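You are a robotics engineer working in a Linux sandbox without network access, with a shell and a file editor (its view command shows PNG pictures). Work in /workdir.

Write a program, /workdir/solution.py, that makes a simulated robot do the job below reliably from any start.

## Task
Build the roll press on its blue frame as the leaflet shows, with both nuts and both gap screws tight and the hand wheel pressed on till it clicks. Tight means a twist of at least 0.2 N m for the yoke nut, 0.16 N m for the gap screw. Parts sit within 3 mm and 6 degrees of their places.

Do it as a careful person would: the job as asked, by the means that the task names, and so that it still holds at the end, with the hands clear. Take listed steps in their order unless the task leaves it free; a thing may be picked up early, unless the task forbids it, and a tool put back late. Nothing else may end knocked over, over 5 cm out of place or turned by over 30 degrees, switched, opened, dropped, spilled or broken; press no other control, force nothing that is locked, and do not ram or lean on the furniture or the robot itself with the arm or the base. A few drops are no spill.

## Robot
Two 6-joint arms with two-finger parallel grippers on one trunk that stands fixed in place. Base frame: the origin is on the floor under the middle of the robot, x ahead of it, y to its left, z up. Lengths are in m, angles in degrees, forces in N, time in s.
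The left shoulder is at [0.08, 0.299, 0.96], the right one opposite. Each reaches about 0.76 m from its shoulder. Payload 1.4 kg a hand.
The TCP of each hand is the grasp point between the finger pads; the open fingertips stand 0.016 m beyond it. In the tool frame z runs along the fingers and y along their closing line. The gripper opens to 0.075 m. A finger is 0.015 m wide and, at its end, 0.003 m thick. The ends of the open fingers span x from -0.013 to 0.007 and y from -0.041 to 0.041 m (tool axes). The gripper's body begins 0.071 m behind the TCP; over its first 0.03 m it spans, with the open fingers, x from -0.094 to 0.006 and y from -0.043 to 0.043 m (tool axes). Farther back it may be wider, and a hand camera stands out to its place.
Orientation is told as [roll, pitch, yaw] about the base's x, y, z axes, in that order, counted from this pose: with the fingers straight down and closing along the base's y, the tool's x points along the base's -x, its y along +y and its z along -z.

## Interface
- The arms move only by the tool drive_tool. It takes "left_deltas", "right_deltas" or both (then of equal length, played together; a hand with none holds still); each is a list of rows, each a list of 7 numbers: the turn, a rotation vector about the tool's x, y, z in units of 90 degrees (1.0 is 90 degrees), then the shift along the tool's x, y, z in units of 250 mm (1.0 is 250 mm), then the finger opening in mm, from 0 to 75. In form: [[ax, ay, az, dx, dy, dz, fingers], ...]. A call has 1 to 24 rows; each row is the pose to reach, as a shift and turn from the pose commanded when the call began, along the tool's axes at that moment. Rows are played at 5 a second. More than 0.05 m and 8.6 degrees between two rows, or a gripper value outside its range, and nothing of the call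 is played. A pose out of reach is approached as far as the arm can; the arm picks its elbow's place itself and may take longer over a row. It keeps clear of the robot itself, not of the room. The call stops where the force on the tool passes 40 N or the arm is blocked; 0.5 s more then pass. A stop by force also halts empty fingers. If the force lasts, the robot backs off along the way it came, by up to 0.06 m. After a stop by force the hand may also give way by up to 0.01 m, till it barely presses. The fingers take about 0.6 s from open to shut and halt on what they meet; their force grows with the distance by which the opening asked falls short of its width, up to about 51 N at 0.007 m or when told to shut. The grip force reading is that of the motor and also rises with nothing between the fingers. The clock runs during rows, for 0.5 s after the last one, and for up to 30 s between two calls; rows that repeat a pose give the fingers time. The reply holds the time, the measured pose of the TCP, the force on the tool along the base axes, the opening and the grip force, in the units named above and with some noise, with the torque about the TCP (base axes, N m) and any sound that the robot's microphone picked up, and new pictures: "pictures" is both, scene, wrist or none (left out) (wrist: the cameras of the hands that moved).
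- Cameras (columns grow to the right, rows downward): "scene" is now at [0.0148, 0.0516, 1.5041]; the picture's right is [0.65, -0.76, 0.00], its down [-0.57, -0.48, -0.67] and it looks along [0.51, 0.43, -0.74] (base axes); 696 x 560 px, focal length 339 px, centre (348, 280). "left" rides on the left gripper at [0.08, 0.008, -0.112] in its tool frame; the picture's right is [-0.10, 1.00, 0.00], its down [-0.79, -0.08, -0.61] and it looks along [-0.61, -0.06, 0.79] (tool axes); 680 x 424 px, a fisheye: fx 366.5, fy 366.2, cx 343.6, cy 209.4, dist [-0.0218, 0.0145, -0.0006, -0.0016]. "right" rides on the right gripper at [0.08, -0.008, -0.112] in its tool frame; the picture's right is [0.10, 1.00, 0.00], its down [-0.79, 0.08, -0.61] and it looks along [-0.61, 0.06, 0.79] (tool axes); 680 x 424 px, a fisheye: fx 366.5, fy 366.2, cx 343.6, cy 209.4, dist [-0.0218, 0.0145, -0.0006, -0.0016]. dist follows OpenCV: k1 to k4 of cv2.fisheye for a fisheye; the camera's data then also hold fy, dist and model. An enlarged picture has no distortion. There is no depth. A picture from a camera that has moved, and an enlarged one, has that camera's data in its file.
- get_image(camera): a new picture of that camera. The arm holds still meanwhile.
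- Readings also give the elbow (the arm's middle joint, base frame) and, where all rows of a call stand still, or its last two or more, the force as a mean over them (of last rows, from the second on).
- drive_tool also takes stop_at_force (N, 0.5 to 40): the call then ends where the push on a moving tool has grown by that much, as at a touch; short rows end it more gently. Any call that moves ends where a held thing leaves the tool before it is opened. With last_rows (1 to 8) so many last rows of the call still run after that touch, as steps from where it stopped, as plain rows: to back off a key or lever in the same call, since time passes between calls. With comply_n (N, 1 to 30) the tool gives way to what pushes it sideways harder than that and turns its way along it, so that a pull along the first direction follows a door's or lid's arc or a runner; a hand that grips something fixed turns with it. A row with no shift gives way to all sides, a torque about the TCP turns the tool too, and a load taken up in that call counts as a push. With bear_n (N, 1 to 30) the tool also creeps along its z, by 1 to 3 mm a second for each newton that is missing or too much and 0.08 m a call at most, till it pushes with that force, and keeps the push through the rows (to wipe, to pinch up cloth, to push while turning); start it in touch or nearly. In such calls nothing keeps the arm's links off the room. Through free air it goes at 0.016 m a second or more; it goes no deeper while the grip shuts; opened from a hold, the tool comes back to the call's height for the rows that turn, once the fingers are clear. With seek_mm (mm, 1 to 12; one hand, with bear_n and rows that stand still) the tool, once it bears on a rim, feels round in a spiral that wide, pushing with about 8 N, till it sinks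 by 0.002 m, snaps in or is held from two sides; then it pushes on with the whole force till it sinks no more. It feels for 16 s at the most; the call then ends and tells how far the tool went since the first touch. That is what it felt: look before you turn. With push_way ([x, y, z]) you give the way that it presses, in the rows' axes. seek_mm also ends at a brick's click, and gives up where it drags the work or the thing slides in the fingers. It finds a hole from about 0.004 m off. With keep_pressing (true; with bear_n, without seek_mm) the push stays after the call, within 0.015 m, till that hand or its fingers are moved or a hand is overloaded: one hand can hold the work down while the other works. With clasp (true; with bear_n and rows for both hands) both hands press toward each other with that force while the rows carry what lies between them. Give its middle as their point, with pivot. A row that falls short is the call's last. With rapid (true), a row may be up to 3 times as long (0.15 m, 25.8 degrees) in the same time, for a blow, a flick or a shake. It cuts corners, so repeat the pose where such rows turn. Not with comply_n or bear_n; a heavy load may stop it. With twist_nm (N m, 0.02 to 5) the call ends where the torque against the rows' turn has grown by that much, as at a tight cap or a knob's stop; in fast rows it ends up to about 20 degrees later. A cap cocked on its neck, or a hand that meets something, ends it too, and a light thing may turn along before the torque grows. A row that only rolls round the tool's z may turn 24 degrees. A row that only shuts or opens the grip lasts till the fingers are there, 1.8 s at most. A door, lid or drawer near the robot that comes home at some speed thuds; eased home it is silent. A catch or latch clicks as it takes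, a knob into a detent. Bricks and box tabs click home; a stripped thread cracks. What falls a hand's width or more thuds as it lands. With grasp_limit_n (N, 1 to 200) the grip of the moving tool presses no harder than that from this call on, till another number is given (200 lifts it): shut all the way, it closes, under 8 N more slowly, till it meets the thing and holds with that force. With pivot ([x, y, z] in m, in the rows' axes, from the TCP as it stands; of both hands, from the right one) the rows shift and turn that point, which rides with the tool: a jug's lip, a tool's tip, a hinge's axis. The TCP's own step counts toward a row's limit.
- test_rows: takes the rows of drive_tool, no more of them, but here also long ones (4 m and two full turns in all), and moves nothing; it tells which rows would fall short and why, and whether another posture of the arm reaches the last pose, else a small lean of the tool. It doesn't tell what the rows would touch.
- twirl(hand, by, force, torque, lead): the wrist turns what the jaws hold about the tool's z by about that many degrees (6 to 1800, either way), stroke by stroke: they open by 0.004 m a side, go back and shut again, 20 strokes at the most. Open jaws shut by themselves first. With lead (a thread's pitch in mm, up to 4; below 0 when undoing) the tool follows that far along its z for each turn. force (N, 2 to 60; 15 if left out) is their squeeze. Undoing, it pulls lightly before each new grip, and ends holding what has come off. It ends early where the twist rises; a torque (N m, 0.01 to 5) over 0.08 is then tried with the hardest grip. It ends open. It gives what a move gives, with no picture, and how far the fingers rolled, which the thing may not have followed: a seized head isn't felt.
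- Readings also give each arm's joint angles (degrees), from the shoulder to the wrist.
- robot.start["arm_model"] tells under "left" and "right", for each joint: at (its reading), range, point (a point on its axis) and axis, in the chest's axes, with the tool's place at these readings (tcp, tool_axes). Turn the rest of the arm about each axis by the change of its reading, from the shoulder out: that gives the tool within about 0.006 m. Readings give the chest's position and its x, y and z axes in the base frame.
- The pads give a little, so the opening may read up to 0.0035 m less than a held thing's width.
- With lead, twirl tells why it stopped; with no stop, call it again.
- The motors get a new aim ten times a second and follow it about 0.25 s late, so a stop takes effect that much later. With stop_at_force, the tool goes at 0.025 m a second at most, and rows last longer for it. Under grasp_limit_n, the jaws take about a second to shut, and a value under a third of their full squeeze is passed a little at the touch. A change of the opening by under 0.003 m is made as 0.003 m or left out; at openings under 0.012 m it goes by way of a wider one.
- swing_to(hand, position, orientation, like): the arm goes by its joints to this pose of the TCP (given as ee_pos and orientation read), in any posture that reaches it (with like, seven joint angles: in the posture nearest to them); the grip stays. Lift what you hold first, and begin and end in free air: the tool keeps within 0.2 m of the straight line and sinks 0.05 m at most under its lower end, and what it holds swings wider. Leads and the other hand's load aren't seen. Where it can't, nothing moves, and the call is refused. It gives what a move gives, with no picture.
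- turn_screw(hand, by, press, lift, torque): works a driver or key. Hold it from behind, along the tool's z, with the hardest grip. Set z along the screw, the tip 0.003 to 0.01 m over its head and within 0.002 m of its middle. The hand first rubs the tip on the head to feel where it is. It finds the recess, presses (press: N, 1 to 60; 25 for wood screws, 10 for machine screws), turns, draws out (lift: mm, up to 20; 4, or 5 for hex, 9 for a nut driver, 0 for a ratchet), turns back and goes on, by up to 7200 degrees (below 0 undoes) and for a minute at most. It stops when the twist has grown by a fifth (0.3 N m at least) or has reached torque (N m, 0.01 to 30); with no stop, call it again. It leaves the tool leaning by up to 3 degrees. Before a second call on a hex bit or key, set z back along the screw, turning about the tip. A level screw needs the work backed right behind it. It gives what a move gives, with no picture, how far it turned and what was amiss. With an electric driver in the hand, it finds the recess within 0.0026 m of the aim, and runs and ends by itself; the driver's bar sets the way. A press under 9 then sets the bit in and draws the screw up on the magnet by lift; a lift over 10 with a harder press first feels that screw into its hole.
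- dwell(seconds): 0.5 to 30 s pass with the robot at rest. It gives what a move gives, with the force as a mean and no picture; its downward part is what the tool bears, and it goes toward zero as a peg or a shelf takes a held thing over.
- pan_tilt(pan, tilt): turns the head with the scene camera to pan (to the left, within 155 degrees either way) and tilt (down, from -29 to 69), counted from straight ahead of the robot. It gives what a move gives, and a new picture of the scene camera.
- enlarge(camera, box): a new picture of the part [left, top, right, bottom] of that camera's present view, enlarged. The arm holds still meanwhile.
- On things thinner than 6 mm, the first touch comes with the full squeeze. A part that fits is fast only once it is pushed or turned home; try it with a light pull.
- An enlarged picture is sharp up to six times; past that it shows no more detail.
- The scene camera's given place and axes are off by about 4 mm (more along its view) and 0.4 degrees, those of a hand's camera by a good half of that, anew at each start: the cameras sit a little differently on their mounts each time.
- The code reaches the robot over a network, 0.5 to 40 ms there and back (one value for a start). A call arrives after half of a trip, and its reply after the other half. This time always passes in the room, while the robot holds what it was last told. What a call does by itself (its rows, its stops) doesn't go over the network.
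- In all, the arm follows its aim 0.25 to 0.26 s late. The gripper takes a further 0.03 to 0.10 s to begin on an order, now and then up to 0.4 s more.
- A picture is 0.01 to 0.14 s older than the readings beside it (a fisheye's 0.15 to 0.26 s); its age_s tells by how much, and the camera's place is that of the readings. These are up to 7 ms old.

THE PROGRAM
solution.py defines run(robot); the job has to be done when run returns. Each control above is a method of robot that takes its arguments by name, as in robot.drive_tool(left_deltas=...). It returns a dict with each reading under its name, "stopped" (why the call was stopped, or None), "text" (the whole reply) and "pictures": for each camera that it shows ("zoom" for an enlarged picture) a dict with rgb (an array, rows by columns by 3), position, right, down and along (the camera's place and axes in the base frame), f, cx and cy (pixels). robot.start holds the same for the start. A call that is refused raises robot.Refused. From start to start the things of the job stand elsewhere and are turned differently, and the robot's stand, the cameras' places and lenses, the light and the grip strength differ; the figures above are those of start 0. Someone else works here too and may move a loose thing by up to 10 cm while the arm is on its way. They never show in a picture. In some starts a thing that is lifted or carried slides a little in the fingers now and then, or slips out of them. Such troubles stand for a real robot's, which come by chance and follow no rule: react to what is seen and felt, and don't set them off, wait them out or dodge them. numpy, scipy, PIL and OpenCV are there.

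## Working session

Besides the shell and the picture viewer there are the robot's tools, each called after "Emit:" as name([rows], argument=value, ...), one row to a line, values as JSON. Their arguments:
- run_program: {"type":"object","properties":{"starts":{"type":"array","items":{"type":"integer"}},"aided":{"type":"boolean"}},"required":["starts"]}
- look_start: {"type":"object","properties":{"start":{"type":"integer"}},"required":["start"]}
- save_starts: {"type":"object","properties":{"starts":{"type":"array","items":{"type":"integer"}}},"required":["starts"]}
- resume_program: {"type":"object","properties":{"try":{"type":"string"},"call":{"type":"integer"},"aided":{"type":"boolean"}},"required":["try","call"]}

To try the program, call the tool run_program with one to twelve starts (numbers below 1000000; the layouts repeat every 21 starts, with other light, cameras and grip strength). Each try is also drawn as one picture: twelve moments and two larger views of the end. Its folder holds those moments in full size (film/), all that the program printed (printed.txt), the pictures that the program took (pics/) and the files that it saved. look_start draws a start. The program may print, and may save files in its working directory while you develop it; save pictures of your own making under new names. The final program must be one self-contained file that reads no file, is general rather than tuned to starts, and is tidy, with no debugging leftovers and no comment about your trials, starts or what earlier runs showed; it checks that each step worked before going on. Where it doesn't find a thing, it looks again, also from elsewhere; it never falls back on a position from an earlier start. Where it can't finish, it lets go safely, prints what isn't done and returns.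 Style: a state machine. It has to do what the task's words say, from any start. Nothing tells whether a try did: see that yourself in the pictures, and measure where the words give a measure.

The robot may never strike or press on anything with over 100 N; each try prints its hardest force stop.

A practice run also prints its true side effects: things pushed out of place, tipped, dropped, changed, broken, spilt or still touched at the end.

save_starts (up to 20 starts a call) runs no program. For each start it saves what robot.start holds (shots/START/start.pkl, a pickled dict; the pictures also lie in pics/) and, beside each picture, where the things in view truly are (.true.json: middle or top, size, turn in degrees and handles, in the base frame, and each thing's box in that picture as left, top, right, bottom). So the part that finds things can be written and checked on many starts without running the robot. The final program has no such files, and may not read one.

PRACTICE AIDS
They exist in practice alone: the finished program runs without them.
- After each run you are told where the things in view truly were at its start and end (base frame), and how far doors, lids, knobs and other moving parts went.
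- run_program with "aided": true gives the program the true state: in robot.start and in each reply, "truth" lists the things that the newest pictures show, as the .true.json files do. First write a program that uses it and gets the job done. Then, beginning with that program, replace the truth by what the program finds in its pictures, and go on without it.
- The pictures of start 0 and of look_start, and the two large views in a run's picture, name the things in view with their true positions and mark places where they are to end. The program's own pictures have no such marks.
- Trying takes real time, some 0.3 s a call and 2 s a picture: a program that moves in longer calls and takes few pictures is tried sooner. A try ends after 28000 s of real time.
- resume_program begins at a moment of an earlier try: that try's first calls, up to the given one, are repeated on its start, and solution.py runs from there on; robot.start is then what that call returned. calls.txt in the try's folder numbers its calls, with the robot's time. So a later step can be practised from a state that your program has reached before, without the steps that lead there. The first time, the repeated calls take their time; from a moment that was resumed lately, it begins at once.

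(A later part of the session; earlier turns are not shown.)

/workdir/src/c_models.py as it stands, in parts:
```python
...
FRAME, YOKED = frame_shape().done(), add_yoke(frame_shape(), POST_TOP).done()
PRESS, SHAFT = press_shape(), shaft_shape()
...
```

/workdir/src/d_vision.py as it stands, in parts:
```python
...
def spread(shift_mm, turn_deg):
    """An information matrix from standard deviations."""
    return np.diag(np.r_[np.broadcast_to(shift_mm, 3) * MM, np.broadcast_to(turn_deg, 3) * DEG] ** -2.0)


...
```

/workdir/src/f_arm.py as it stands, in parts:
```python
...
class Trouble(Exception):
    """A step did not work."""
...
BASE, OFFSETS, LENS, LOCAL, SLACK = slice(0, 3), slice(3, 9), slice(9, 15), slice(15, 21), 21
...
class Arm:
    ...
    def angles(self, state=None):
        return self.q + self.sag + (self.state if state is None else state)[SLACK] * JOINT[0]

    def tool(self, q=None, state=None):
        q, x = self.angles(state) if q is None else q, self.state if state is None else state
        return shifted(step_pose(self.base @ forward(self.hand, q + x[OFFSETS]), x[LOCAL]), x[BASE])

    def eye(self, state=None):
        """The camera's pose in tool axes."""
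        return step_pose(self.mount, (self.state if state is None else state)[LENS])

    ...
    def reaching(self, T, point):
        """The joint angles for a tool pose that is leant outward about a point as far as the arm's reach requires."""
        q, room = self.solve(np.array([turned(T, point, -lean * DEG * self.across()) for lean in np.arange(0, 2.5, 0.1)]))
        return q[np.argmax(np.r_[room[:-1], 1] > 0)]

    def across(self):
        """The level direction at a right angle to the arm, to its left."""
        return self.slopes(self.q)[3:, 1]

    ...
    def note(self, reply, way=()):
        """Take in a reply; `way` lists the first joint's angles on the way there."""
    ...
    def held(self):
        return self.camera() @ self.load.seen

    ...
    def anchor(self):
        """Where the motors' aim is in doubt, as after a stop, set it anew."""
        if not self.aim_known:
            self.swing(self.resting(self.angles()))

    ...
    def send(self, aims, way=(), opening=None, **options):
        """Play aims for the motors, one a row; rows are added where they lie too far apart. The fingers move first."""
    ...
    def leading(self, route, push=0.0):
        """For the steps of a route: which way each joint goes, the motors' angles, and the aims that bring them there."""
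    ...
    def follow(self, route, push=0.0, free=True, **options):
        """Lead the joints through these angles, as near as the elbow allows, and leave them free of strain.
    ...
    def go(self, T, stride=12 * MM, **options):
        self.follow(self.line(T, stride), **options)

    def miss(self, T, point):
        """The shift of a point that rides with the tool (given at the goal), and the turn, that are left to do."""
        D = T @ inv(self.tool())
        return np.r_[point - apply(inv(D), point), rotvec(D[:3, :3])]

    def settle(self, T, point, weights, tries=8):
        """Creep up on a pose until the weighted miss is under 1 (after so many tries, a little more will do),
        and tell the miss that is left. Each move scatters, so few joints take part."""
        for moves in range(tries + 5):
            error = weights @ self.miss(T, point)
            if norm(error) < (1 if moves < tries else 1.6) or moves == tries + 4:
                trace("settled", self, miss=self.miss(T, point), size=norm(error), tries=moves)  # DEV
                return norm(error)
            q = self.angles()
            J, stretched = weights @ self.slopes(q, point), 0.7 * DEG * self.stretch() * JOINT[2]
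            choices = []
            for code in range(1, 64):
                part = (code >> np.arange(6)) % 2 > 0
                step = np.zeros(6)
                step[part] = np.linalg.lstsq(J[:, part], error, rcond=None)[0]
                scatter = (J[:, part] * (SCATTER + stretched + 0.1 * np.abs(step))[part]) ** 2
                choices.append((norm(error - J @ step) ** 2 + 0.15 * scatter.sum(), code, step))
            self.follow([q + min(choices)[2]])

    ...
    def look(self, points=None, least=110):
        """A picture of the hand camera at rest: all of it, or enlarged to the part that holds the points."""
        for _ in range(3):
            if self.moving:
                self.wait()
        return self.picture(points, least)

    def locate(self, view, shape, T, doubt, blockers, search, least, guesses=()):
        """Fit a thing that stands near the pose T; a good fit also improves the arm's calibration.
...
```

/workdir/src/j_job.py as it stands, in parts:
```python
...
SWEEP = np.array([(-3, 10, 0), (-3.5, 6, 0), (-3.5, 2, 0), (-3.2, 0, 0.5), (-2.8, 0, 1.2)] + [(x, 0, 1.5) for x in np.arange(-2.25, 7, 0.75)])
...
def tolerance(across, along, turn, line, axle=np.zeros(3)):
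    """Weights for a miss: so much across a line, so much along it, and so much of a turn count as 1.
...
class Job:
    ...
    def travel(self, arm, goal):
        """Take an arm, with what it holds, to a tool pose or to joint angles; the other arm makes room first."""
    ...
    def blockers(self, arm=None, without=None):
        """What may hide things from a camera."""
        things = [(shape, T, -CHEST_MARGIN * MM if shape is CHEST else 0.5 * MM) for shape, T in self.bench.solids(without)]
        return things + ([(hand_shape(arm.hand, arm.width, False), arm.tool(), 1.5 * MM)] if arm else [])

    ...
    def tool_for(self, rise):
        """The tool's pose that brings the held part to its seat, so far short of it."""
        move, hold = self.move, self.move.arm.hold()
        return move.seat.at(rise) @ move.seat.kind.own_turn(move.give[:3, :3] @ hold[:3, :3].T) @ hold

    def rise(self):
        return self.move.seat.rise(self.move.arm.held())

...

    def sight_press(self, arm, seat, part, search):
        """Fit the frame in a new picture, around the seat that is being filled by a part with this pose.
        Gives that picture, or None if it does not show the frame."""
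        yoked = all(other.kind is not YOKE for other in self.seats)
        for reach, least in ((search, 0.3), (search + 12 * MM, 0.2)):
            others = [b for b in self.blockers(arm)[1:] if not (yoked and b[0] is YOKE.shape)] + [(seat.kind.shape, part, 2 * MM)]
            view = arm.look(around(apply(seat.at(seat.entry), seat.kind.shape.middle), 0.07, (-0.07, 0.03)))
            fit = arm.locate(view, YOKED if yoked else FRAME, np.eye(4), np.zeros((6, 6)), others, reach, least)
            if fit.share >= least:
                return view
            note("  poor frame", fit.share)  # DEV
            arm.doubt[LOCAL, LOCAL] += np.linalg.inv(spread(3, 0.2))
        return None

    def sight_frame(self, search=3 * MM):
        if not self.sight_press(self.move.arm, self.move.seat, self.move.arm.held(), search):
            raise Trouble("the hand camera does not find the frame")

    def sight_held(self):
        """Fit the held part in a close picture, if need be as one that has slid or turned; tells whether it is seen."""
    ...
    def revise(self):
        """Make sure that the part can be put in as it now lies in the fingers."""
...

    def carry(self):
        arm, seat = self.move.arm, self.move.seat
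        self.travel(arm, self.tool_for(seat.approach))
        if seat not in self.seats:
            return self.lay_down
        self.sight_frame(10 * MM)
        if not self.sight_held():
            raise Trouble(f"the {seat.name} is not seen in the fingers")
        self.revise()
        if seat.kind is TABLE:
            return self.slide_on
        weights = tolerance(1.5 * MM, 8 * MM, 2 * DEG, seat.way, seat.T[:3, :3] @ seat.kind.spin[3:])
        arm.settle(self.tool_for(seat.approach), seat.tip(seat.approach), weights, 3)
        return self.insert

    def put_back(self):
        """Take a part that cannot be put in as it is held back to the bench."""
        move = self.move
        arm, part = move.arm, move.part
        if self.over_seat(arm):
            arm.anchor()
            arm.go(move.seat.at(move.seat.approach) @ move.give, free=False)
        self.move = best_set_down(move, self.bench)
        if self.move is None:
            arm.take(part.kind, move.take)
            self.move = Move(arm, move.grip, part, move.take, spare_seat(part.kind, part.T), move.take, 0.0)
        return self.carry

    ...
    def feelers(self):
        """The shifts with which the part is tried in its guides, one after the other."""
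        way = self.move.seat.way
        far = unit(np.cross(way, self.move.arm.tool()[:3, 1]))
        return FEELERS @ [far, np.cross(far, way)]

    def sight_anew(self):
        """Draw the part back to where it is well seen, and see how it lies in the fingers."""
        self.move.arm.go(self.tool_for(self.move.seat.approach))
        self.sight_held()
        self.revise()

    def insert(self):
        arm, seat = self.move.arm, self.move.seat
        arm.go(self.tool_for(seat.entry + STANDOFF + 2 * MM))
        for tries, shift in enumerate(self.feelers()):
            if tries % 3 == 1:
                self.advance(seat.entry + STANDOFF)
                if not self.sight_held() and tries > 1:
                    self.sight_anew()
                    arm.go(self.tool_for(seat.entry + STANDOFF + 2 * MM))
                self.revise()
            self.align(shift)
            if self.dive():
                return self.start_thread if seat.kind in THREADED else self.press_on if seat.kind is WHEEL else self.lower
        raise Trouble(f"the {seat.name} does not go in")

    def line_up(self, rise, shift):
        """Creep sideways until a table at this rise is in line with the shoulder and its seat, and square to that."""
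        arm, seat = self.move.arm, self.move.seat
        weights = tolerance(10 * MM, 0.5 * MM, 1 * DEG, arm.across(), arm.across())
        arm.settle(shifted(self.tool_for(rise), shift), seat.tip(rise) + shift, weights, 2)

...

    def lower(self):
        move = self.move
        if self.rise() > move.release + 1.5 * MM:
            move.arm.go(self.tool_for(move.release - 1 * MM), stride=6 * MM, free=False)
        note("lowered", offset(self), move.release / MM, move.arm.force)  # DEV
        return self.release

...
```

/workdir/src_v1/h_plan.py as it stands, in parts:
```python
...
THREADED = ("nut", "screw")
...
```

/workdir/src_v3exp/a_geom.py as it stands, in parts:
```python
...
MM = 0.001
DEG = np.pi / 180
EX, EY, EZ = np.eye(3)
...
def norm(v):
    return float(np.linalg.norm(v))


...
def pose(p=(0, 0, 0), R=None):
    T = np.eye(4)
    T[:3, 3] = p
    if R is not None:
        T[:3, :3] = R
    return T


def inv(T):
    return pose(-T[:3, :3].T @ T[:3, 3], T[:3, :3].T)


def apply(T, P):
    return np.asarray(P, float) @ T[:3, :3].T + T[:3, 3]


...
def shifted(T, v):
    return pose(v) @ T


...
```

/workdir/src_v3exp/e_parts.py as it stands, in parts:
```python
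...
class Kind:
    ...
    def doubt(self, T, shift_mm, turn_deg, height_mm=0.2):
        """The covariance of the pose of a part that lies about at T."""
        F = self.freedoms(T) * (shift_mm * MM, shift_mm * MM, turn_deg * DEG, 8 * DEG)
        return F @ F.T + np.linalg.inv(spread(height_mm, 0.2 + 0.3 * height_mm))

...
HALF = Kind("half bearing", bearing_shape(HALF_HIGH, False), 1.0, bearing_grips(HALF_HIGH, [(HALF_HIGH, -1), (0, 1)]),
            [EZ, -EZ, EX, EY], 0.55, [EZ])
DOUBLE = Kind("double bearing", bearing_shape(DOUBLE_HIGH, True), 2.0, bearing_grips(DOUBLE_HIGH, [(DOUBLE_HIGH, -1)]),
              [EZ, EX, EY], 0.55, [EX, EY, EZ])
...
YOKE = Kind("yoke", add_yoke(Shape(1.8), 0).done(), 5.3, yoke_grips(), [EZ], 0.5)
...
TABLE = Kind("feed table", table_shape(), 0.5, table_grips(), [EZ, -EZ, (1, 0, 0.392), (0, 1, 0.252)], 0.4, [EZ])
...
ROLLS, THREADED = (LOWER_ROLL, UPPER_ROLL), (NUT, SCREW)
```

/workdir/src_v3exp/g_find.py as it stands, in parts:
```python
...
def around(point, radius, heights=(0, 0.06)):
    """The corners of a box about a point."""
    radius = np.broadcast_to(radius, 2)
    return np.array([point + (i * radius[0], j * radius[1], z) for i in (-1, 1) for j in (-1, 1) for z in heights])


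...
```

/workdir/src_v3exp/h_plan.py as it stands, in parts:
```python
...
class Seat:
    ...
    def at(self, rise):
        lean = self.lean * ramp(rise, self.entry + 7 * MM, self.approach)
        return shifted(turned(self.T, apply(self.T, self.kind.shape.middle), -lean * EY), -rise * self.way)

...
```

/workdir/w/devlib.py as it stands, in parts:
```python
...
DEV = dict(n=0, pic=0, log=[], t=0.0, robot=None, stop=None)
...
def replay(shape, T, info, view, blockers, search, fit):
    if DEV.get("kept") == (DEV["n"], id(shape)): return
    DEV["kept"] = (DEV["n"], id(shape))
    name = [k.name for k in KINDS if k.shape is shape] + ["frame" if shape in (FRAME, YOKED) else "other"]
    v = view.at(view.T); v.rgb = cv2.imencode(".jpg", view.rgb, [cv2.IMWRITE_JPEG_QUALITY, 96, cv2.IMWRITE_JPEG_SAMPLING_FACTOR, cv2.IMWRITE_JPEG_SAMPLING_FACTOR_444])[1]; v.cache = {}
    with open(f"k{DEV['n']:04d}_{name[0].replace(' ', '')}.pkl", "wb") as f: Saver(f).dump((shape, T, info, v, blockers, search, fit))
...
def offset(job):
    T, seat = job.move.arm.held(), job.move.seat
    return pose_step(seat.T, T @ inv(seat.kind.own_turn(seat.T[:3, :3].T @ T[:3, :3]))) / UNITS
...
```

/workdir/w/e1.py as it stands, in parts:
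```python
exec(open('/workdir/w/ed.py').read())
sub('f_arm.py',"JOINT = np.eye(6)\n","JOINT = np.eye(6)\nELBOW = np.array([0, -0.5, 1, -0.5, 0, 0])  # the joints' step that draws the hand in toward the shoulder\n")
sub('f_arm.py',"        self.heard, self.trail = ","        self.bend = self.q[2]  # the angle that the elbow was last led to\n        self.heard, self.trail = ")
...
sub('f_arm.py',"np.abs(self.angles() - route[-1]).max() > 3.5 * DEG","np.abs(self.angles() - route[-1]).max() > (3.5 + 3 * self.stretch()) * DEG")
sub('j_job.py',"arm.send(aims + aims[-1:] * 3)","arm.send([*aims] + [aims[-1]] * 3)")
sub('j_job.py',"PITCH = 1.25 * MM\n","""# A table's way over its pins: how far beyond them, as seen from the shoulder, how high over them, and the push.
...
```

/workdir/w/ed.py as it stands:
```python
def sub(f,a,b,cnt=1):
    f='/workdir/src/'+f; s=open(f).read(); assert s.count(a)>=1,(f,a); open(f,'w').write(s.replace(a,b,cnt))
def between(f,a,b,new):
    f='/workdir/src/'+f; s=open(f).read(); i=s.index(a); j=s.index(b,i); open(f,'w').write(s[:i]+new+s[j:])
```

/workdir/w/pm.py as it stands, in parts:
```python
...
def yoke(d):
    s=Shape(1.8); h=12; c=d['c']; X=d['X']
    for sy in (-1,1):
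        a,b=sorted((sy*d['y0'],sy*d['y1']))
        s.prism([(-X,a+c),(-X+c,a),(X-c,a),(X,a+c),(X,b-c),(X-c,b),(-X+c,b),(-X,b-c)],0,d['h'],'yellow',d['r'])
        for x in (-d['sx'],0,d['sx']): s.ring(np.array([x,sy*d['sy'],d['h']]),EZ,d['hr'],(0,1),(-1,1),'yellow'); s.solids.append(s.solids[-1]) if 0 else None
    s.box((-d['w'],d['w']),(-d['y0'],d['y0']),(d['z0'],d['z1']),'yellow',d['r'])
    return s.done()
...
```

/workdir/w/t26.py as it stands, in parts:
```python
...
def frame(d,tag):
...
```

View /workdir/w/m1.png

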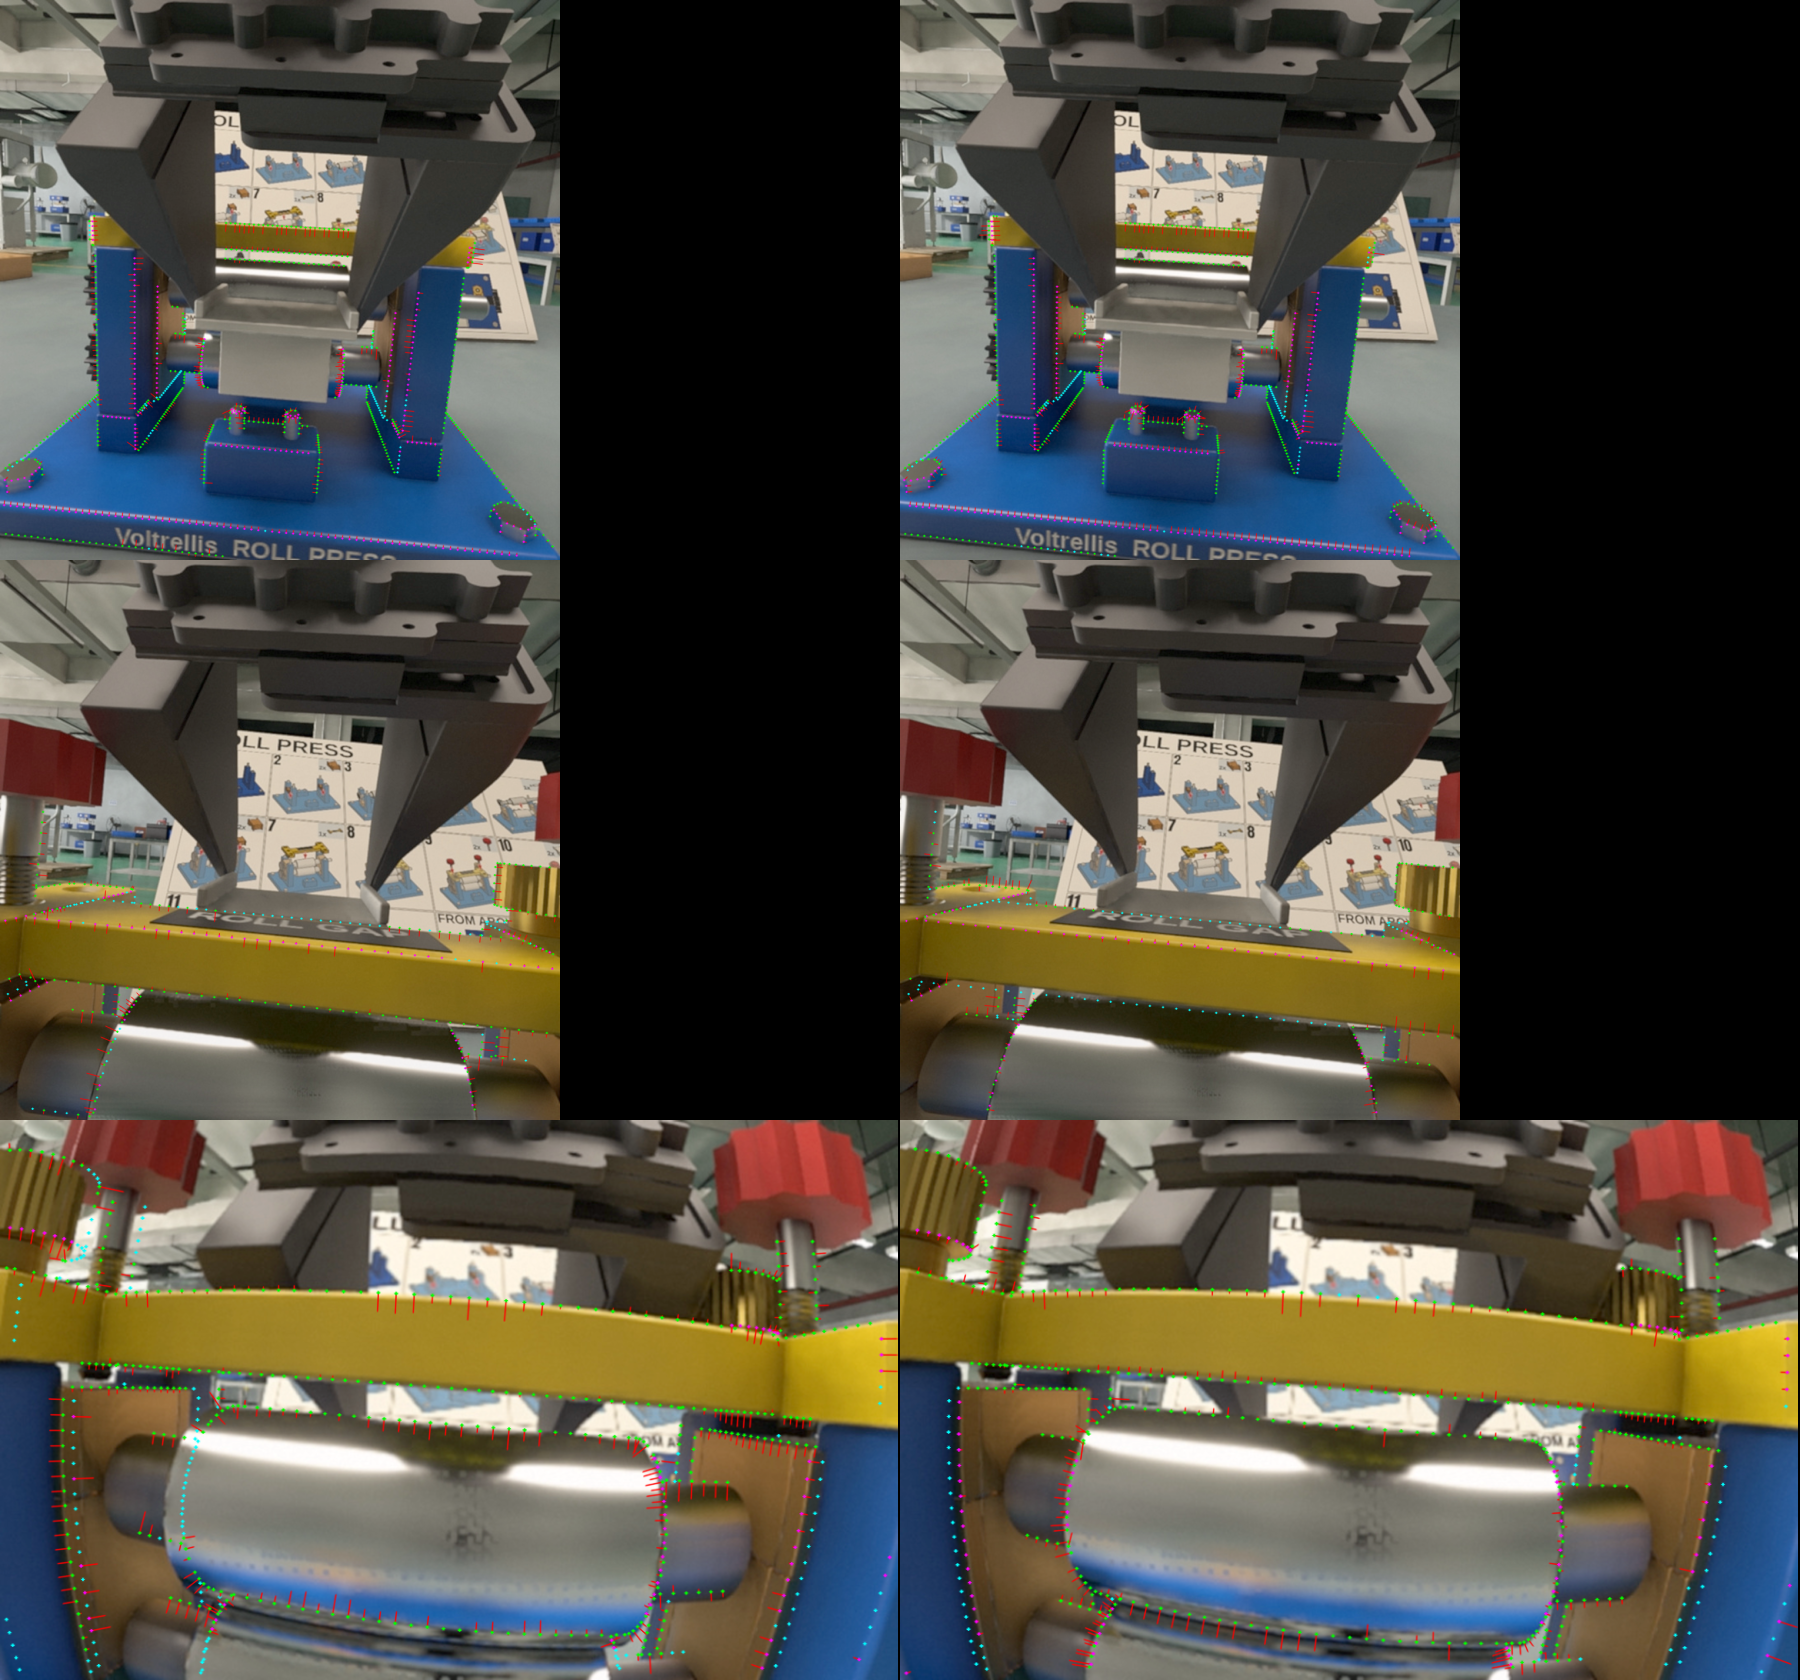

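```bash
cd /workdir && export OMP_NUM_THREADS=1 && python3 - <<'E'
exec(open('/workdir/w/ed.py').read())
between('j_job.py','    def sight_press(self','    def sight_frame(','''    def landmark(self):
        """The shape by which a hand camera finds the frame at this stage, and the kinds of parts that it takes in."""
        kinds = [seat.kind for seat in self.seats]
        if kinds[0] is TABLE:
            return PRESS, [HALF, DOUBLE, YOKE, *ROLLS, *THREADED]
        return (FRAME, []) if YOKE in kinds else (YOKED, [YOKE])

    def sight_press(self, arm, seat, part, search):
        """Fit the frame in a new picture, around the seat that is being filled by a part with this pose.
        Gives that picture, or None if it does not show the frame."""
        shape, kinds = self.landmark()
        scope, tries = around(apply(seat.at(seat.entry), seat.kind.shape.middle), 0.07, (-0.07, 0.03)), ((search, 0.3), (search + 12 * MM, 0.2))
        if shape is PRESS:  # the arm is at full stretch, where it bends and strays the most
            scope, tries = around(np.zeros(3), 0.075, (0.02, 0.14)), ((10 * MM, 0.38), (20 * MM, 0.3))
            arm.doubt[LOCAL, LOCAL] += np.linalg.inv(spread((3, 1.2, 3), 0.1))
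        for reach, least in tries:
            others = [b for b in self.blockers(arm)[1:] if all(b[0] is not kind.shape for kind in kinds)]
            view = arm.look(scope)
            fit = arm.locate(view, shape, np.eye(4), np.zeros((6, 6)), others + [(seat.kind.shape, part, 2 * MM)], reach, least)
            if fit.share >= least:
                return view
            note("  poor frame", fit.share)  # DEV
            arm.doubt[LOCAL, LOCAL] += np.linalg.inv(spread(3, 0.2))
        return None

''')
between('j_job.py','    def carry(self):','    def put_back(','''    def lookout(self):
        """The tool's pose over the seat in which the held part is looked at; a table is raised clear of the yoke."""
        seat = self.move.seat
        T = self.tool_for(seat.approach)
        return shifted(T, 25 * MM * EZ - 30 * MM * T[:3, 2]) if seat.kind is TABLE and seat in self.seats else T

    def carry(self):
        arm, seat = self.move.arm, self.move.seat
        self.travel(arm, self.lookout())
        if seat not in self.seats:
            return self.lay_down
        self.sight_frame(10 * MM)
        if not self.sight_held():
            raise Trouble(f"the {seat.name} is not seen in the fingers")
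        self.revise()
        if seat.kind is TABLE:
            return self.slide_on
        weights = tolerance(1.5 * MM, 8 * MM, 2 * DEG, seat.way, seat.T[:3, :3] @ seat.kind.spin[3:])
        arm.settle(self.tool_for(seat.approach), seat.tip(seat.approach), weights, 3)
        return self.insert

''')
between('j_job.py','    def sight_anew(self):','    def insert(','''    def sight_anew(self):
        """Draw the part back to where it is well seen, and see how it lies in the fingers."""
        arm = self.move.arm
        arm.go(self.tool_for(self.move.seat.approach))
        if self.move.seat.kind is TABLE:
            arm.go(self.lookout())
        self.sight_held()
        self.revise()

''')
between('j_job.py','    def line_up(self','    def lower(self','''    def line_up(self, rise, shift, within):
        """Creep sideways until a picture shows a table at this rise in line with the shoulder and its seat."""
        arm, seat = self.move.arm, self.move.seat
        weights = tolerance(10 * MM, within, 1.2 * DEG, arm.across(), arm.across())
        for _ in range(3):
            self.sight_frame()
            T, point = shifted(self.tool_for(rise), shift), seat.tip(rise) + shift
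            if norm(weights @ arm.miss(T, point)) < 1.3:
                break
            arm.settle(T, point, weights, 2, 0)

    def sweep(self, shift):
        """Draw a table outward over the tops of its pins under a light push; tells whether it has sunk onto them.
        While shoulder, elbow and wrist all slide, even a stretched arm keeps close to its aim."""
        arm, seat = self.move.arm, self.move.seat
        out, tip = np.cross(arm.across(), EZ), seat.tip(seat.entry) + shift
        steps = shift + SWEEP[:, :2] @ [out, EZ] * MM
        start = arm.reaching(shifted(self.tool_for(seat.entry), steps[0]), tip)
        arm.anchor()
        arm.follow(np.linspace(arm.angles(), start, 3 + int(abs(self.rise() - seat.entry) / (12 * MM)))[1:])
        self.line_up(seat.entry + SWEEP[0, 1] * MM, steps[0] * (1, 1, 0), 0.6 * MM)
        note("lined", offset(self), arm.q[2] / DEG)  # DEV
        route = np.array([arm.reaching(shifted(self.tool_for(seat.entry), step), tip) for step in steps])
        route[:, [0, 4, 5]] = arm.angles()[[0, 4, 5]]
        pushes = SWEEP[1:, 2:] * np.r_[-EZ, np.cross(tip - arm.tool(route[-1])[:3, 3], -EZ)]
        for aims in np.split(arm.leading(route, pushes)[2], [11, 14]):
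            arm.send([*aims, aims[-1]])
            note("  swept", offset(self), arm.q[2] / DEG, arm.force)  # DEV
            depth, beyond = seat.entry - self.rise(), (arm.held() - seat.T)[:3, 3] @ out - shift @ out
            if arm.stopped or depth > 3 * MM or beyond > 4 * MM:
                break
        seen = self.sight_press(arm, seat, arm.held(), 3 * MM)
        note("dive", offset(self), (seat.entry - self.rise()) / MM, self.move.arm.force)  # DEV
        return seen and seat.entry - self.rise() > 2.3 * MM and norm((arm.held() - seat.T)[:2, 3]) < 5 * MM

    def slide_on(self):
        """Put a table on its pins."""
        arm, seat = self.move.arm, self.move.seat
        for tries, shift in enumerate(self.feelers()):
            if tries % 4 == 3:
                self.sight_anew()
            if tries % 4 == 3 or tries == 0:
                arm.go(self.tool_for(seat.approach))
                self.line_up(seat.approach, np.zeros(3), 1.5 * MM)
            if self.sweep(shift):
                return self.release
        raise Trouble(f"the {seat.name} does not go on its pins")

''')
sub('f_arm.py','''    def settle(self, T, point, weights, tries=8):
        """Creep up on a pose until the weighted miss is under 1 (after so many tries, a little more will do),
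        and tell the miss that is left. Each move scatters, so few joints take part."""
        for moves in range(tries + 5):
            error = weights @ self.miss(T, point)
            if norm(error) < (1 if moves < tries else 1.6) or moves == tries + 4:''','''    def settle(self, T, point, weights, tries, more=4):
        """Creep up on a pose until the weighted miss is under 1 (after so many tries, a little more will do),
        and tell the miss that is left. Each move scatters, so few joints take part."""
        for moves in range(tries + more + 1):
            error = weights @ self.miss(T, point)
            if norm(error) < (1 if moves < tries else 1.6) or moves == tries + more:''')
sub('../w/devlib.py','if shape in (FRAME, YOKED) else','if shape in (FRAME, YOKED, PRESS) else')
E
cat w/x63.py; cat w/build.py; grep -n "ROLLS\b.*=\|THREADED.*=" src/*.py; cat src/h_plan.py | sed -n 1,60p
```

```text
def EXPERIMENT(job):
    arm, seat = job.move.arm, job.move.seat
    arm.bend = arm.q[2]
    for i in range(10):
        n = DEV["n"]
        try:
            ok = job.sweep(np.zeros(3))
            print(i, DEV["n"] - n, "J3 %.0f" % (arm.q[2] / DEG), offset(job).round(1), "%.1f" % ((seat.entry - job.rise()) / MM), ok, bool(arm.stopped))
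        except Trouble as t: print(i, t)
    job.sight_anew()
"""build.py [final] | [key=value ...] [x=file]"""
import glob,sys,re
src='\n\n'.join(open(f).read().rstrip('\n')+'\n' for f in sorted(glob.glob('/workdir/src/*.py')))
if sys.argv[1:2]==['final']:
    src=''.join(l for l in src.splitlines(True) if not l.rstrip().endswith('# DEV'))
else:
    src+='\n\n'+open('/workdir/w/devlib.py').read()
    for a in sys.argv[1:]:
        k,v=a.split('=',1)
        if k=='x': src+='\n'+open(v).read()
        elif k=='resume':
            run,n=v.split(':'); f=sorted(glob.glob(f'/workdir/runs/{run}*/c{int(n):04d}_*.ck'),key=__import__('os').path.getmtime)[-1]; src+=f'\nRESUME={f!r}\n'; print(f)
        elif k=='state': src+=f'\nRESUME_STATE={v!r}\n'
        elif k=='stop': src+=f'\nSTOP=lambda job,name: name=="choose" and job.seats and job.seats[0].name=={v!r}\n'
open('/workdir/solution.py','w').write(src)
compile(src,'solution.py','exec')
src/e_parts.py:122:ROLLS, THREADED = (LOWER_ROLL, UPPER_ROLL), (NUT, SCREW)
# ---------------------------------------------------------------- what goes where

class Seat:
    """A place for a part. Counted back along `way`: from where it comes straight on, where it meets its guides,
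    and how far short it may be let go. Where it comes on, it leans by so much to spare the arm some reach."""

    def __init__(self, kind, name, T, approach, entry=0.0, drop=0.0, way=-EZ, lean=0.0):
        self.kind, self.name, self.T, self.way = kind, name, T, way
        self.approach, self.entry, self.drop, self.lean = approach * MM, entry * MM, drop * MM, lean * DEG

    def at(self, rise):
        lean = self.lean * ramp(rise, self.entry + 7 * MM, self.approach)
        return shifted(turned(self.T, apply(self.T, self.kind.shape.middle), -lean * EY), -rise * self.way)

    def rise(self, T):
        """How far short of the seat the part is at T."""
        return float((apply(self.T, self.kind.shape.middle) - apply(T, self.kind.shape.middle)) @ self.way)

    def tip(self, rise):
        """The point of the part that must find the guides."""
        T, shape = self.at(rise), self.kind.shape
        lead = 0 if self.kind in ROLLS else ((shape.cloud - shape.middle) @ (self.way @ T[:3, :3])).max()
        return apply(T, shape.middle) + lead * self.way


def press_seats():
    """The seats in the order of the leaflet."""
    lower, upper = SILL_TOP + HALF_HIGH, SILL_TOP + HALF_HIGH + DOUBLE_HIGH
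    yoke_top, over = POST_TOP + YOKE_HIGH, turned(np.eye(4), HALF.shape.middle, np.pi * EY)

    def seat(kind, name, x, y, z, clear, guides, drop=0, turn=np.eye(4), lean=0):
        return Seat(kind, name, pose(np.array([x, y, z]) * MM) @ turn, clear - z, guides - z, drop, -EZ, lean)

    def pair(kind, name, x, z, guides, drop=0, turn=np.eye(4)):
        return [seat(kind, f"{side} {name}", -s * x, s * STAND_Y, z, STUD_TOP + 8, guides, drop, turn) for side, s in SIDE.items()]

    return [*pair(HALF, "lower half bearing", 0, SILL_TOP, POST_TOP, 45),
            seat(LOWER_ROLL, "lower roll", 0, 0, lower, STUD_TOP + 16, lower + 7),
            *pair(DOUBLE, "double bearing", 0, lower, POST_TOP, 28),
            seat(UPPER_ROLL, "upper roll", 0, 0, upper, STUD_TOP + 16, upper + 7),
            *pair(HALF, "upper half bearing", 0, upper, POST_TOP, 13, over),
            seat(YOKE, "yoke", 0, 0, POST_TOP, STUD_TOP + 20, STUD_TOP, 5),
            *pair(NUT, "yoke nut", STUD_X, yoke_top, STUD_TOP),
            *pair(SCREW, "gap screw", 0, upper + HALF_HIGH, yoke_top),
            seat(TABLE, "rear feed table", BLOCK_X, 0, BLOCK_TOP, 85, PEG_TOP, 7.5, lean=2),
            seat(TABLE, "front feed table", -BLOCK_X, 0, BLOCK_TOP, 55, PEG_TOP, 5),
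            Seat(WHEEL, "hand wheel", pose(np.array([0, -HUB_SEAT - HUB_END, upper]) * MM), SHAFT_END - HUB_SEAT + 10,
                 SHAFT_END - HUB_SEAT, 0, EY)]


class Bench:
    """What stands where: the press as far as it is built, the loose parts, their stands, the leaflet, the robot's chest."""

    def __init__(self, base, leaflet):
        self.base, self.fixtures = base, [(LEAFLET, leaflet), (CHEST, base)]
        self.press, self.parts, self.stands = [(FRAME, np.eye(4))], [], []
        self.top = list(FRAME.cloud[:4, :2])  # points that are known to lie on the bench

    def add(self, part):
        self.parts.append(part)
```

```bash
cd /workdir && export OMP_NUM_THREADS=1 && python3 - <<'E'
exec(open('/workdir/w/ed.py').read())
sub('j_job.py','shifted(T, 25 * MM * EZ - 30 * MM * T[:3, 2])','shifted(T, 40 * MM * EZ - 12 * MM * T[:3, 2])')
E
cat > w/x64.py <<'E'
def EXPERIMENT(job):
    arm, seat = job.move.arm, job.move.seat
    arm.bend = arm.q[2]
    arm.go(job.lookout()); job.sight_frame(); print(job.sight_held()); job.revise()
    arm.go(job.tool_for(seat.approach)); job.line_up(seat.approach, np.zeros(3), 1.5 * MM)
    for i in range(6):
        n = DEV["n"]
        try:
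            ok = job.sweep(np.zeros(3))
            print(i, DEV["n"] - n, "J3 %.0f" % (arm.q[2] / DEG), offset(job).round(1), "%.1f" % ((seat.entry - job.rise()) / MM), bool(ok), bool(arm.stopped))
        except Trouble as t: print(i, t)
    job.sight_anew()
E
python3 w/build.py resume=045_start234:1236 x=w/x64.py
```

```text
/workdir/runs/045_start234/c1236_insert.ck
```

Emit:
resume_program(try="045_start234", call=1236)

```text
start 234: the program ran to its end; ended at 2671 s after 135 calls; force stops 0; side effects: cal table0 is still touched; cal screw0 is still touched; cal screw1 is still touched; picture: runs/056_start234/film.png
truly, at the start (base frame, m): lower roll middle [0.436, 0.344, 0.771], turned -9.0 degrees; long-ended upper roll middle [0.505, 0.322, 0.771], turned -9.0 degrees; press yoke middle [0.701, 0.244, 0.746], turned -97.0 degrees; half bearing middle [0.445, 0.138, 0.749], turned -90.0 degrees; double bearing middle [0.4, -0.058, 0.757], turned -110.0 degrees; half bearing middle [0.454, -0.197, 0.749], turned -65.0 degrees; feed table middle [0.653, -0.219, 0.758], turned -114.0 degrees; half bearing middle [0.43, 0.073, 0.749], turned -85.0 degrees; double bearing middle [0.407, -0.14, 0.757], turned -99.0 degrees; half bearing middle [0.449, -0.259, 0.749], turned -113.0 degrees; feed table middle [0.736, -0.34, 0.758], turned -52.0 degrees; yoke nut middle [0.56, -0.281, 0.749], turned -52.0 degrees; gap screw middle [0.568, -0.349, 0.77], turned -86.0 degrees; yoke nut middle [0.509, -0.273, 0.749], turned -79.0 degrees; gap screw middle [0.572, -0.408, 0.77], turned -86.0 degrees; hand wheel middle [0.564, -0.193, 0.776], turned 20.0 degrees
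truly, at the end (base frame, m): lower roll middle [0.59, 0.015, 0.79], turned 180.0 degrees; long-ended upper roll middle [0.589, 0.003, 0.824], turned 0.0 degrees; press yoke middle [0.59, 0.009, 0.852], turned -90.0 degrees; half bearing middle [0.59, 0.076, 0.781], turned -90.0 degrees; double bearing middle [0.59, -0.057, 0.807], turned -90.0 degrees; half bearing middle [0.59, 0.076, 0.833], turned -90.0 degrees; feed table middle [0.625, 0.01, 0.814], turned -90.0 degrees; half bearing middle [0.59, -0.056, 0.781], turned -90.0 degrees; double bearing middle [0.59, 0.076, 0.807], turned -90.0 degrees; half bearing middle [0.59, -0.056, 0.833], turned -90.0 degrees; feed table middle [0.736, -0.34, 0.758], turned -52.0 degrees; yoke nut middle [0.616, -0.056, 0.867], turned -27.0 degrees; gap screw middle [0.59, 0.075, 0.87], turned -31.0 degrees; yoke nut middle [0.564, 0.076, 0.867], turned -37.0 degrees; gap screw middle [0.59, -0.057, 0.87], turned -49.0 degrees; wheel holder middle [0.57, -0.2, 0.75], turned -70.0 degrees
True
0 21 J3 30 [-1.2  0.5  9.2 -0.5 -0.3 -0.3] 0.4 False False
1 19 J3 33 [ 7.1  4.4  9.7  0.7 -2.3 -0.2] -0.1 False False
2 22 J3 32 [ 1.5  0.7  4.   0.4 -0.2 -0.1] 5.6 True False
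3 18 J3 34 [-5.5 -0.1  9.9 -0.3  1.3  0.5] -0.3 False False
4 19 J3 31 [-3.5  0.9  9.4 -0.4 -0.1  0.1] 0.2 False False
5 22 J3 32 [-5.  -0.   8.2  0.8  1.1  0.9] 1.4 False False
```

```bash
cd /workdir && cut -c1-130 runs/056_start234/notes.txt | head -110
```

```text
[1239 2500s]   poor frame 0.19
[1240 2500s]   locate 0.62 [ 4.64  4.52  6.31  0.05 -0.1   0.04] chi 4.8
[1241 2500s] held 0.58 109 [-2.82  2.34 -0.47  0.04 -0.32 -0.02]
[1245 2506s]   locate 0.49 [ 5.06  0.56  0.5   0.02 -0.06  0.05] chi 2.7
[1249 2511s]   locate 0.5 [ 3.22 -0.57 -2.46 -0.06 -0.04  0.02] chi 1.9
[1252 2516s]   settled 2 1.08 [-0.69 -1.06  3.33  0.44  0.51  0.04]
[1255 2518s]   locate 0.53 [-0.19 -0.55  1.73 -0.06  0.02 -0.01] chi 0.6
[1258 2523s]   settled 2 1.91 [-1.41 -0.14 12.39  0.73  0.74  0.61]
[1261 2525s]   locate 0.43 [-1.9  -1.85  0.78 -0.07 -0.05  0.02] chi 2.3
[1263 2528s]   settled 2 4.11 [ 0.87 -2.35 -1.    0.45  0.22  0.25]
[1263 2528s] lined [-3.33  0.72 20.6  -0.45 -0.4  -0.25] 33.238
[1264 2532s]   swept [ 0.64  2.71  5.66 -0.51 -0.4  -0.3 ] 30.412 [-3.1  -1.31  0.5 ]
[1266 2533s]   locate 0.46 [ 1.84  2.28 -3.53  0.   -0.06 -0.03] chi 4.5
[1266 2533s] dive [-1.23  0.46  9.18 -0.51 -0.34 -0.28] 0.417 [-2.49 -1.99  0.67]
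[1269 2537s]   locate 0.52 [-1.21 -0.02  2.61 -0.03 -0.04 -0.02] chi 1.0
[1271 2540s]   settled 2 3.18 [-2.32 -3.67  3.3  -0.45 -0.06 -0.07]
[1273 2541s]   locate 0.51 [ 1.52  0.22  0.39 -0.03  0.02 -0.02] chi 0.4
[1275 2545s]   settled 2 3.83 [ 2.11 -1.13 15.94  0.76 -0.99  0.12]
[1278 2547s]   locate 0.54 [ 3.83  2.22  0.24  0.01 -0.07 -0.06] chi 4.4
[1280 2551s]   settled 2 1.98 [ 2.32  0.27  9.1   0.8  -0.29  0.  ]
[1280 2551s] lined [-4.78 -1.89 10.5  -0.8   0.11 -0.  ] 28.4
[1281 2555s] STOPPED drive_tool stopped in row 16 (right hand): the arm was blocked (hand on something outside); the commanded pos
[1281 2555s]   swept [ 1.33  0.92  9.35  0.16 -1.61 -0.26] 33.893 [-0.4 -1.   2. ]
[1285 2558s]   locate 0.44 [-1.13 -0.81 -0.09 -0.08 -0.02  0.03] chi 0.6
[1285 2558s] dive [ 7.09  4.4   9.67  0.66 -2.28 -0.21] -0.059 [3.78 2.45 0.85]
[1290 2564s]   locate 0.48 [ 0.7   1.49 -0.71  0.05 -0.    0.07] chi 0.9
[1292 2568s]   settled 2 8.69 [ 3.4  -3.87  7.71 -0.9  -1.84 -1.15]
[1294 2569s]   locate 0.52 [ 0.17  1.02  1.15 -0.1  -0.06 -0.04] chi 1.3
[1296 2572s]   settled 2 6.53 [ 3.85 -2.    9.38 -0.82 -1.93 -1.03]
[1298 2574s]   locate 0.52 [-0.22 -0.4   0.19 -0.02 -0.03 -0.02] chi 0.1
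[1301 2578s]   settled 2 4.0 [ 2.03 -1.4   4.48 -1.08 -0.82 -0.69]
[1301 2578s] lined [-4.5  -0.22 15.12  1.08  0.64  0.69] 36.686
[1302 2581s]   swept [0.91 1.58 7.83 0.64 0.73 0.42] 29.692 [-2.4  -1.41  0.1 ]
[1303 2582s]   swept [ 7.75  4.3  19.66  1.58 -1.36  0.17] 32.199 [-20.37 -11.95   9.  ]
[1304 2584s] STOPPED dwell stopped (right hand): the arm was blocked; the commanded pose is now the measured one
[1307 2586s]   locate 0.41 [ 3.01 -0.74 -0.44 -0.1  -0.03  0.04] chi 1.4
[1307 2586s] dive [ 1.5   0.73  4.05  0.39 -0.21 -0.07] 5.554 [4.1  2.53 0.28]
[1311 2590s]   locate 0.53 [-0.81 -1.29  0.68 -0.05 -0.05  0.04] chi 1.1
[1313 2594s]   settled 2 3.08 [ 0.77 -1.65  3.93 -0.22 -0.56 -0.4 ]
[1315 2595s]   locate 0.53 [ 0.01 -0.88  1.06 -0.   -0.05  0.03] chi 0.6
[1317 2598s]   settled 2 3.81 [ 1.32 -1.82  4.74 -0.23 -0.44 -0.46]
[1319 2599s]   locate 0.51 [-0.65 -0.93  0.02 -0.04 -0.05  0.04] chi 0.6
[1322 2603s]   settled 2 4.9 [ 0.44 -3.16  3.79 -0.59 -0.12 -0.55]
[1322 2603s] lined [-2.92  1.56 15.81  0.59 -0.06  0.54] 39.41
[1323 2607s]   swept [-3.26  0.88  6.56 -0.26  1.24  0.52] 33.904 [-4.3  -1.61  0.7 ]
[1325 2608s]   locate 0.51 [ 2.23  1.04 -3.34 -0.   -0.01 -0.06] chi 2.2
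[1325 2608s] dive [-5.49 -0.12  9.88 -0.26  1.25  0.55] -0.273 [-4.06 -2.26  1.13]
[1328 2612s]   locate 0.53 [-1.97 -0.79  2.67 -0.   -0.01 -0.05] chi 1.5
[1330 2615s]   settled 2 3.44 [ 0.44 -2.12  0.26 -0.37 -0.68 -0.35]
[1332 2616s]   locate 0.55 [ 2.08 -1.54  0.37  0.01 -0.07  0.09] chi 1.9
[1335 2621s]   settled 2 6.21 [ 0.91 -3.81  0.5  -0.18 -0.73 -0.28]
[1336 2621s]   locate 0.54 [ 1.63  0.43  0.3  -0.02 -0.06  0.07] chi 0.6
[1338 2625s]   settled 2 4.15 [-0.18 -3.04  0.82  0.51 -0.25 -0.06]
[1338 2625s] lined [-2.3   1.44 18.78 -0.51  0.07  0.06] 32.925
[1339 2628s]   swept [-4.5   0.09  7.06 -1.03  0.69  0.21] 34.165 [-3.19 -2.41 -0.  ]
[1340 2629s]   swept [-2.05  1.74  7.29 -0.9   0.49  0.17] 31.802 [-3.39 -2.81  0.5 ]
[1341 2630s]   swept [ 4.36  5.85 12.18 -0.01 -0.85  0.17] 30.503 [-10.19  -6.22   4.  ]
[1344 2632s]   locate 0.49 [ 5.25  3.3  -2.6   0.03 -0.08 -0.07] chi 9.0
[1344 2632s] dive [-3.53  0.93  9.42 -0.4  -0.15  0.13] 0.183 [-13.01  -8.41   3.03]
[1349 2639s]   locate 0.79 [-7.09  2.41  1.04  0.04 -0.04  0.13] chi 5.8
[1351 2643s]   settled 2 1.77 [-5.27 -3.04 -2.19 -2.1   0.15 -0.85]
[1353 2644s]   locate 0.56 [ 1.57 -1.24  0.16 -0.05 -0.07 -0.03] chi 1.2
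[1356 2649s]   settled 2 2.23 [-4.39 -3.77 -3.2  -2.07  0.42 -0.9 ]
[1358 2650s]   locate 0.54 [ 0.03 -1.31  0.64 -0.02 -0.07  0.12] chi 1.2
[1360 2653s]   settled 2 2.61 [-4.72 -4.41 -2.98 -2.    0.53 -0.76]
[1360 2653s] lined [ 2.25  2.79 22.58  2.   -0.71  0.75] 40.2
[1361 2656s]   swept [-2.06 -0.13  7.23  0.48  1.69  0.79] 34.406 [-3.   -0.91 -0.  ]
[1362 2658s]   swept [-0.43  0.88  7.3   0.53  1.61  0.81] 32.524 [-3.5  -1.11  0.1 ]
[1363 2659s]   swept [11.43  7.95 21.78  2.06 -0.98  0.81] 29.406 [-8.29 -4.32  4.2 ]
[1366 2661s]   locate 0.54 [ 7.82  2.64 -2.59 -0.05 -0.06 -0.08] chi 10.7
[1366 2661s] dive [-4.97 -0.05  8.16  0.84  1.13  0.85] 1.444 [-14.39  -8.75   3.68]
```

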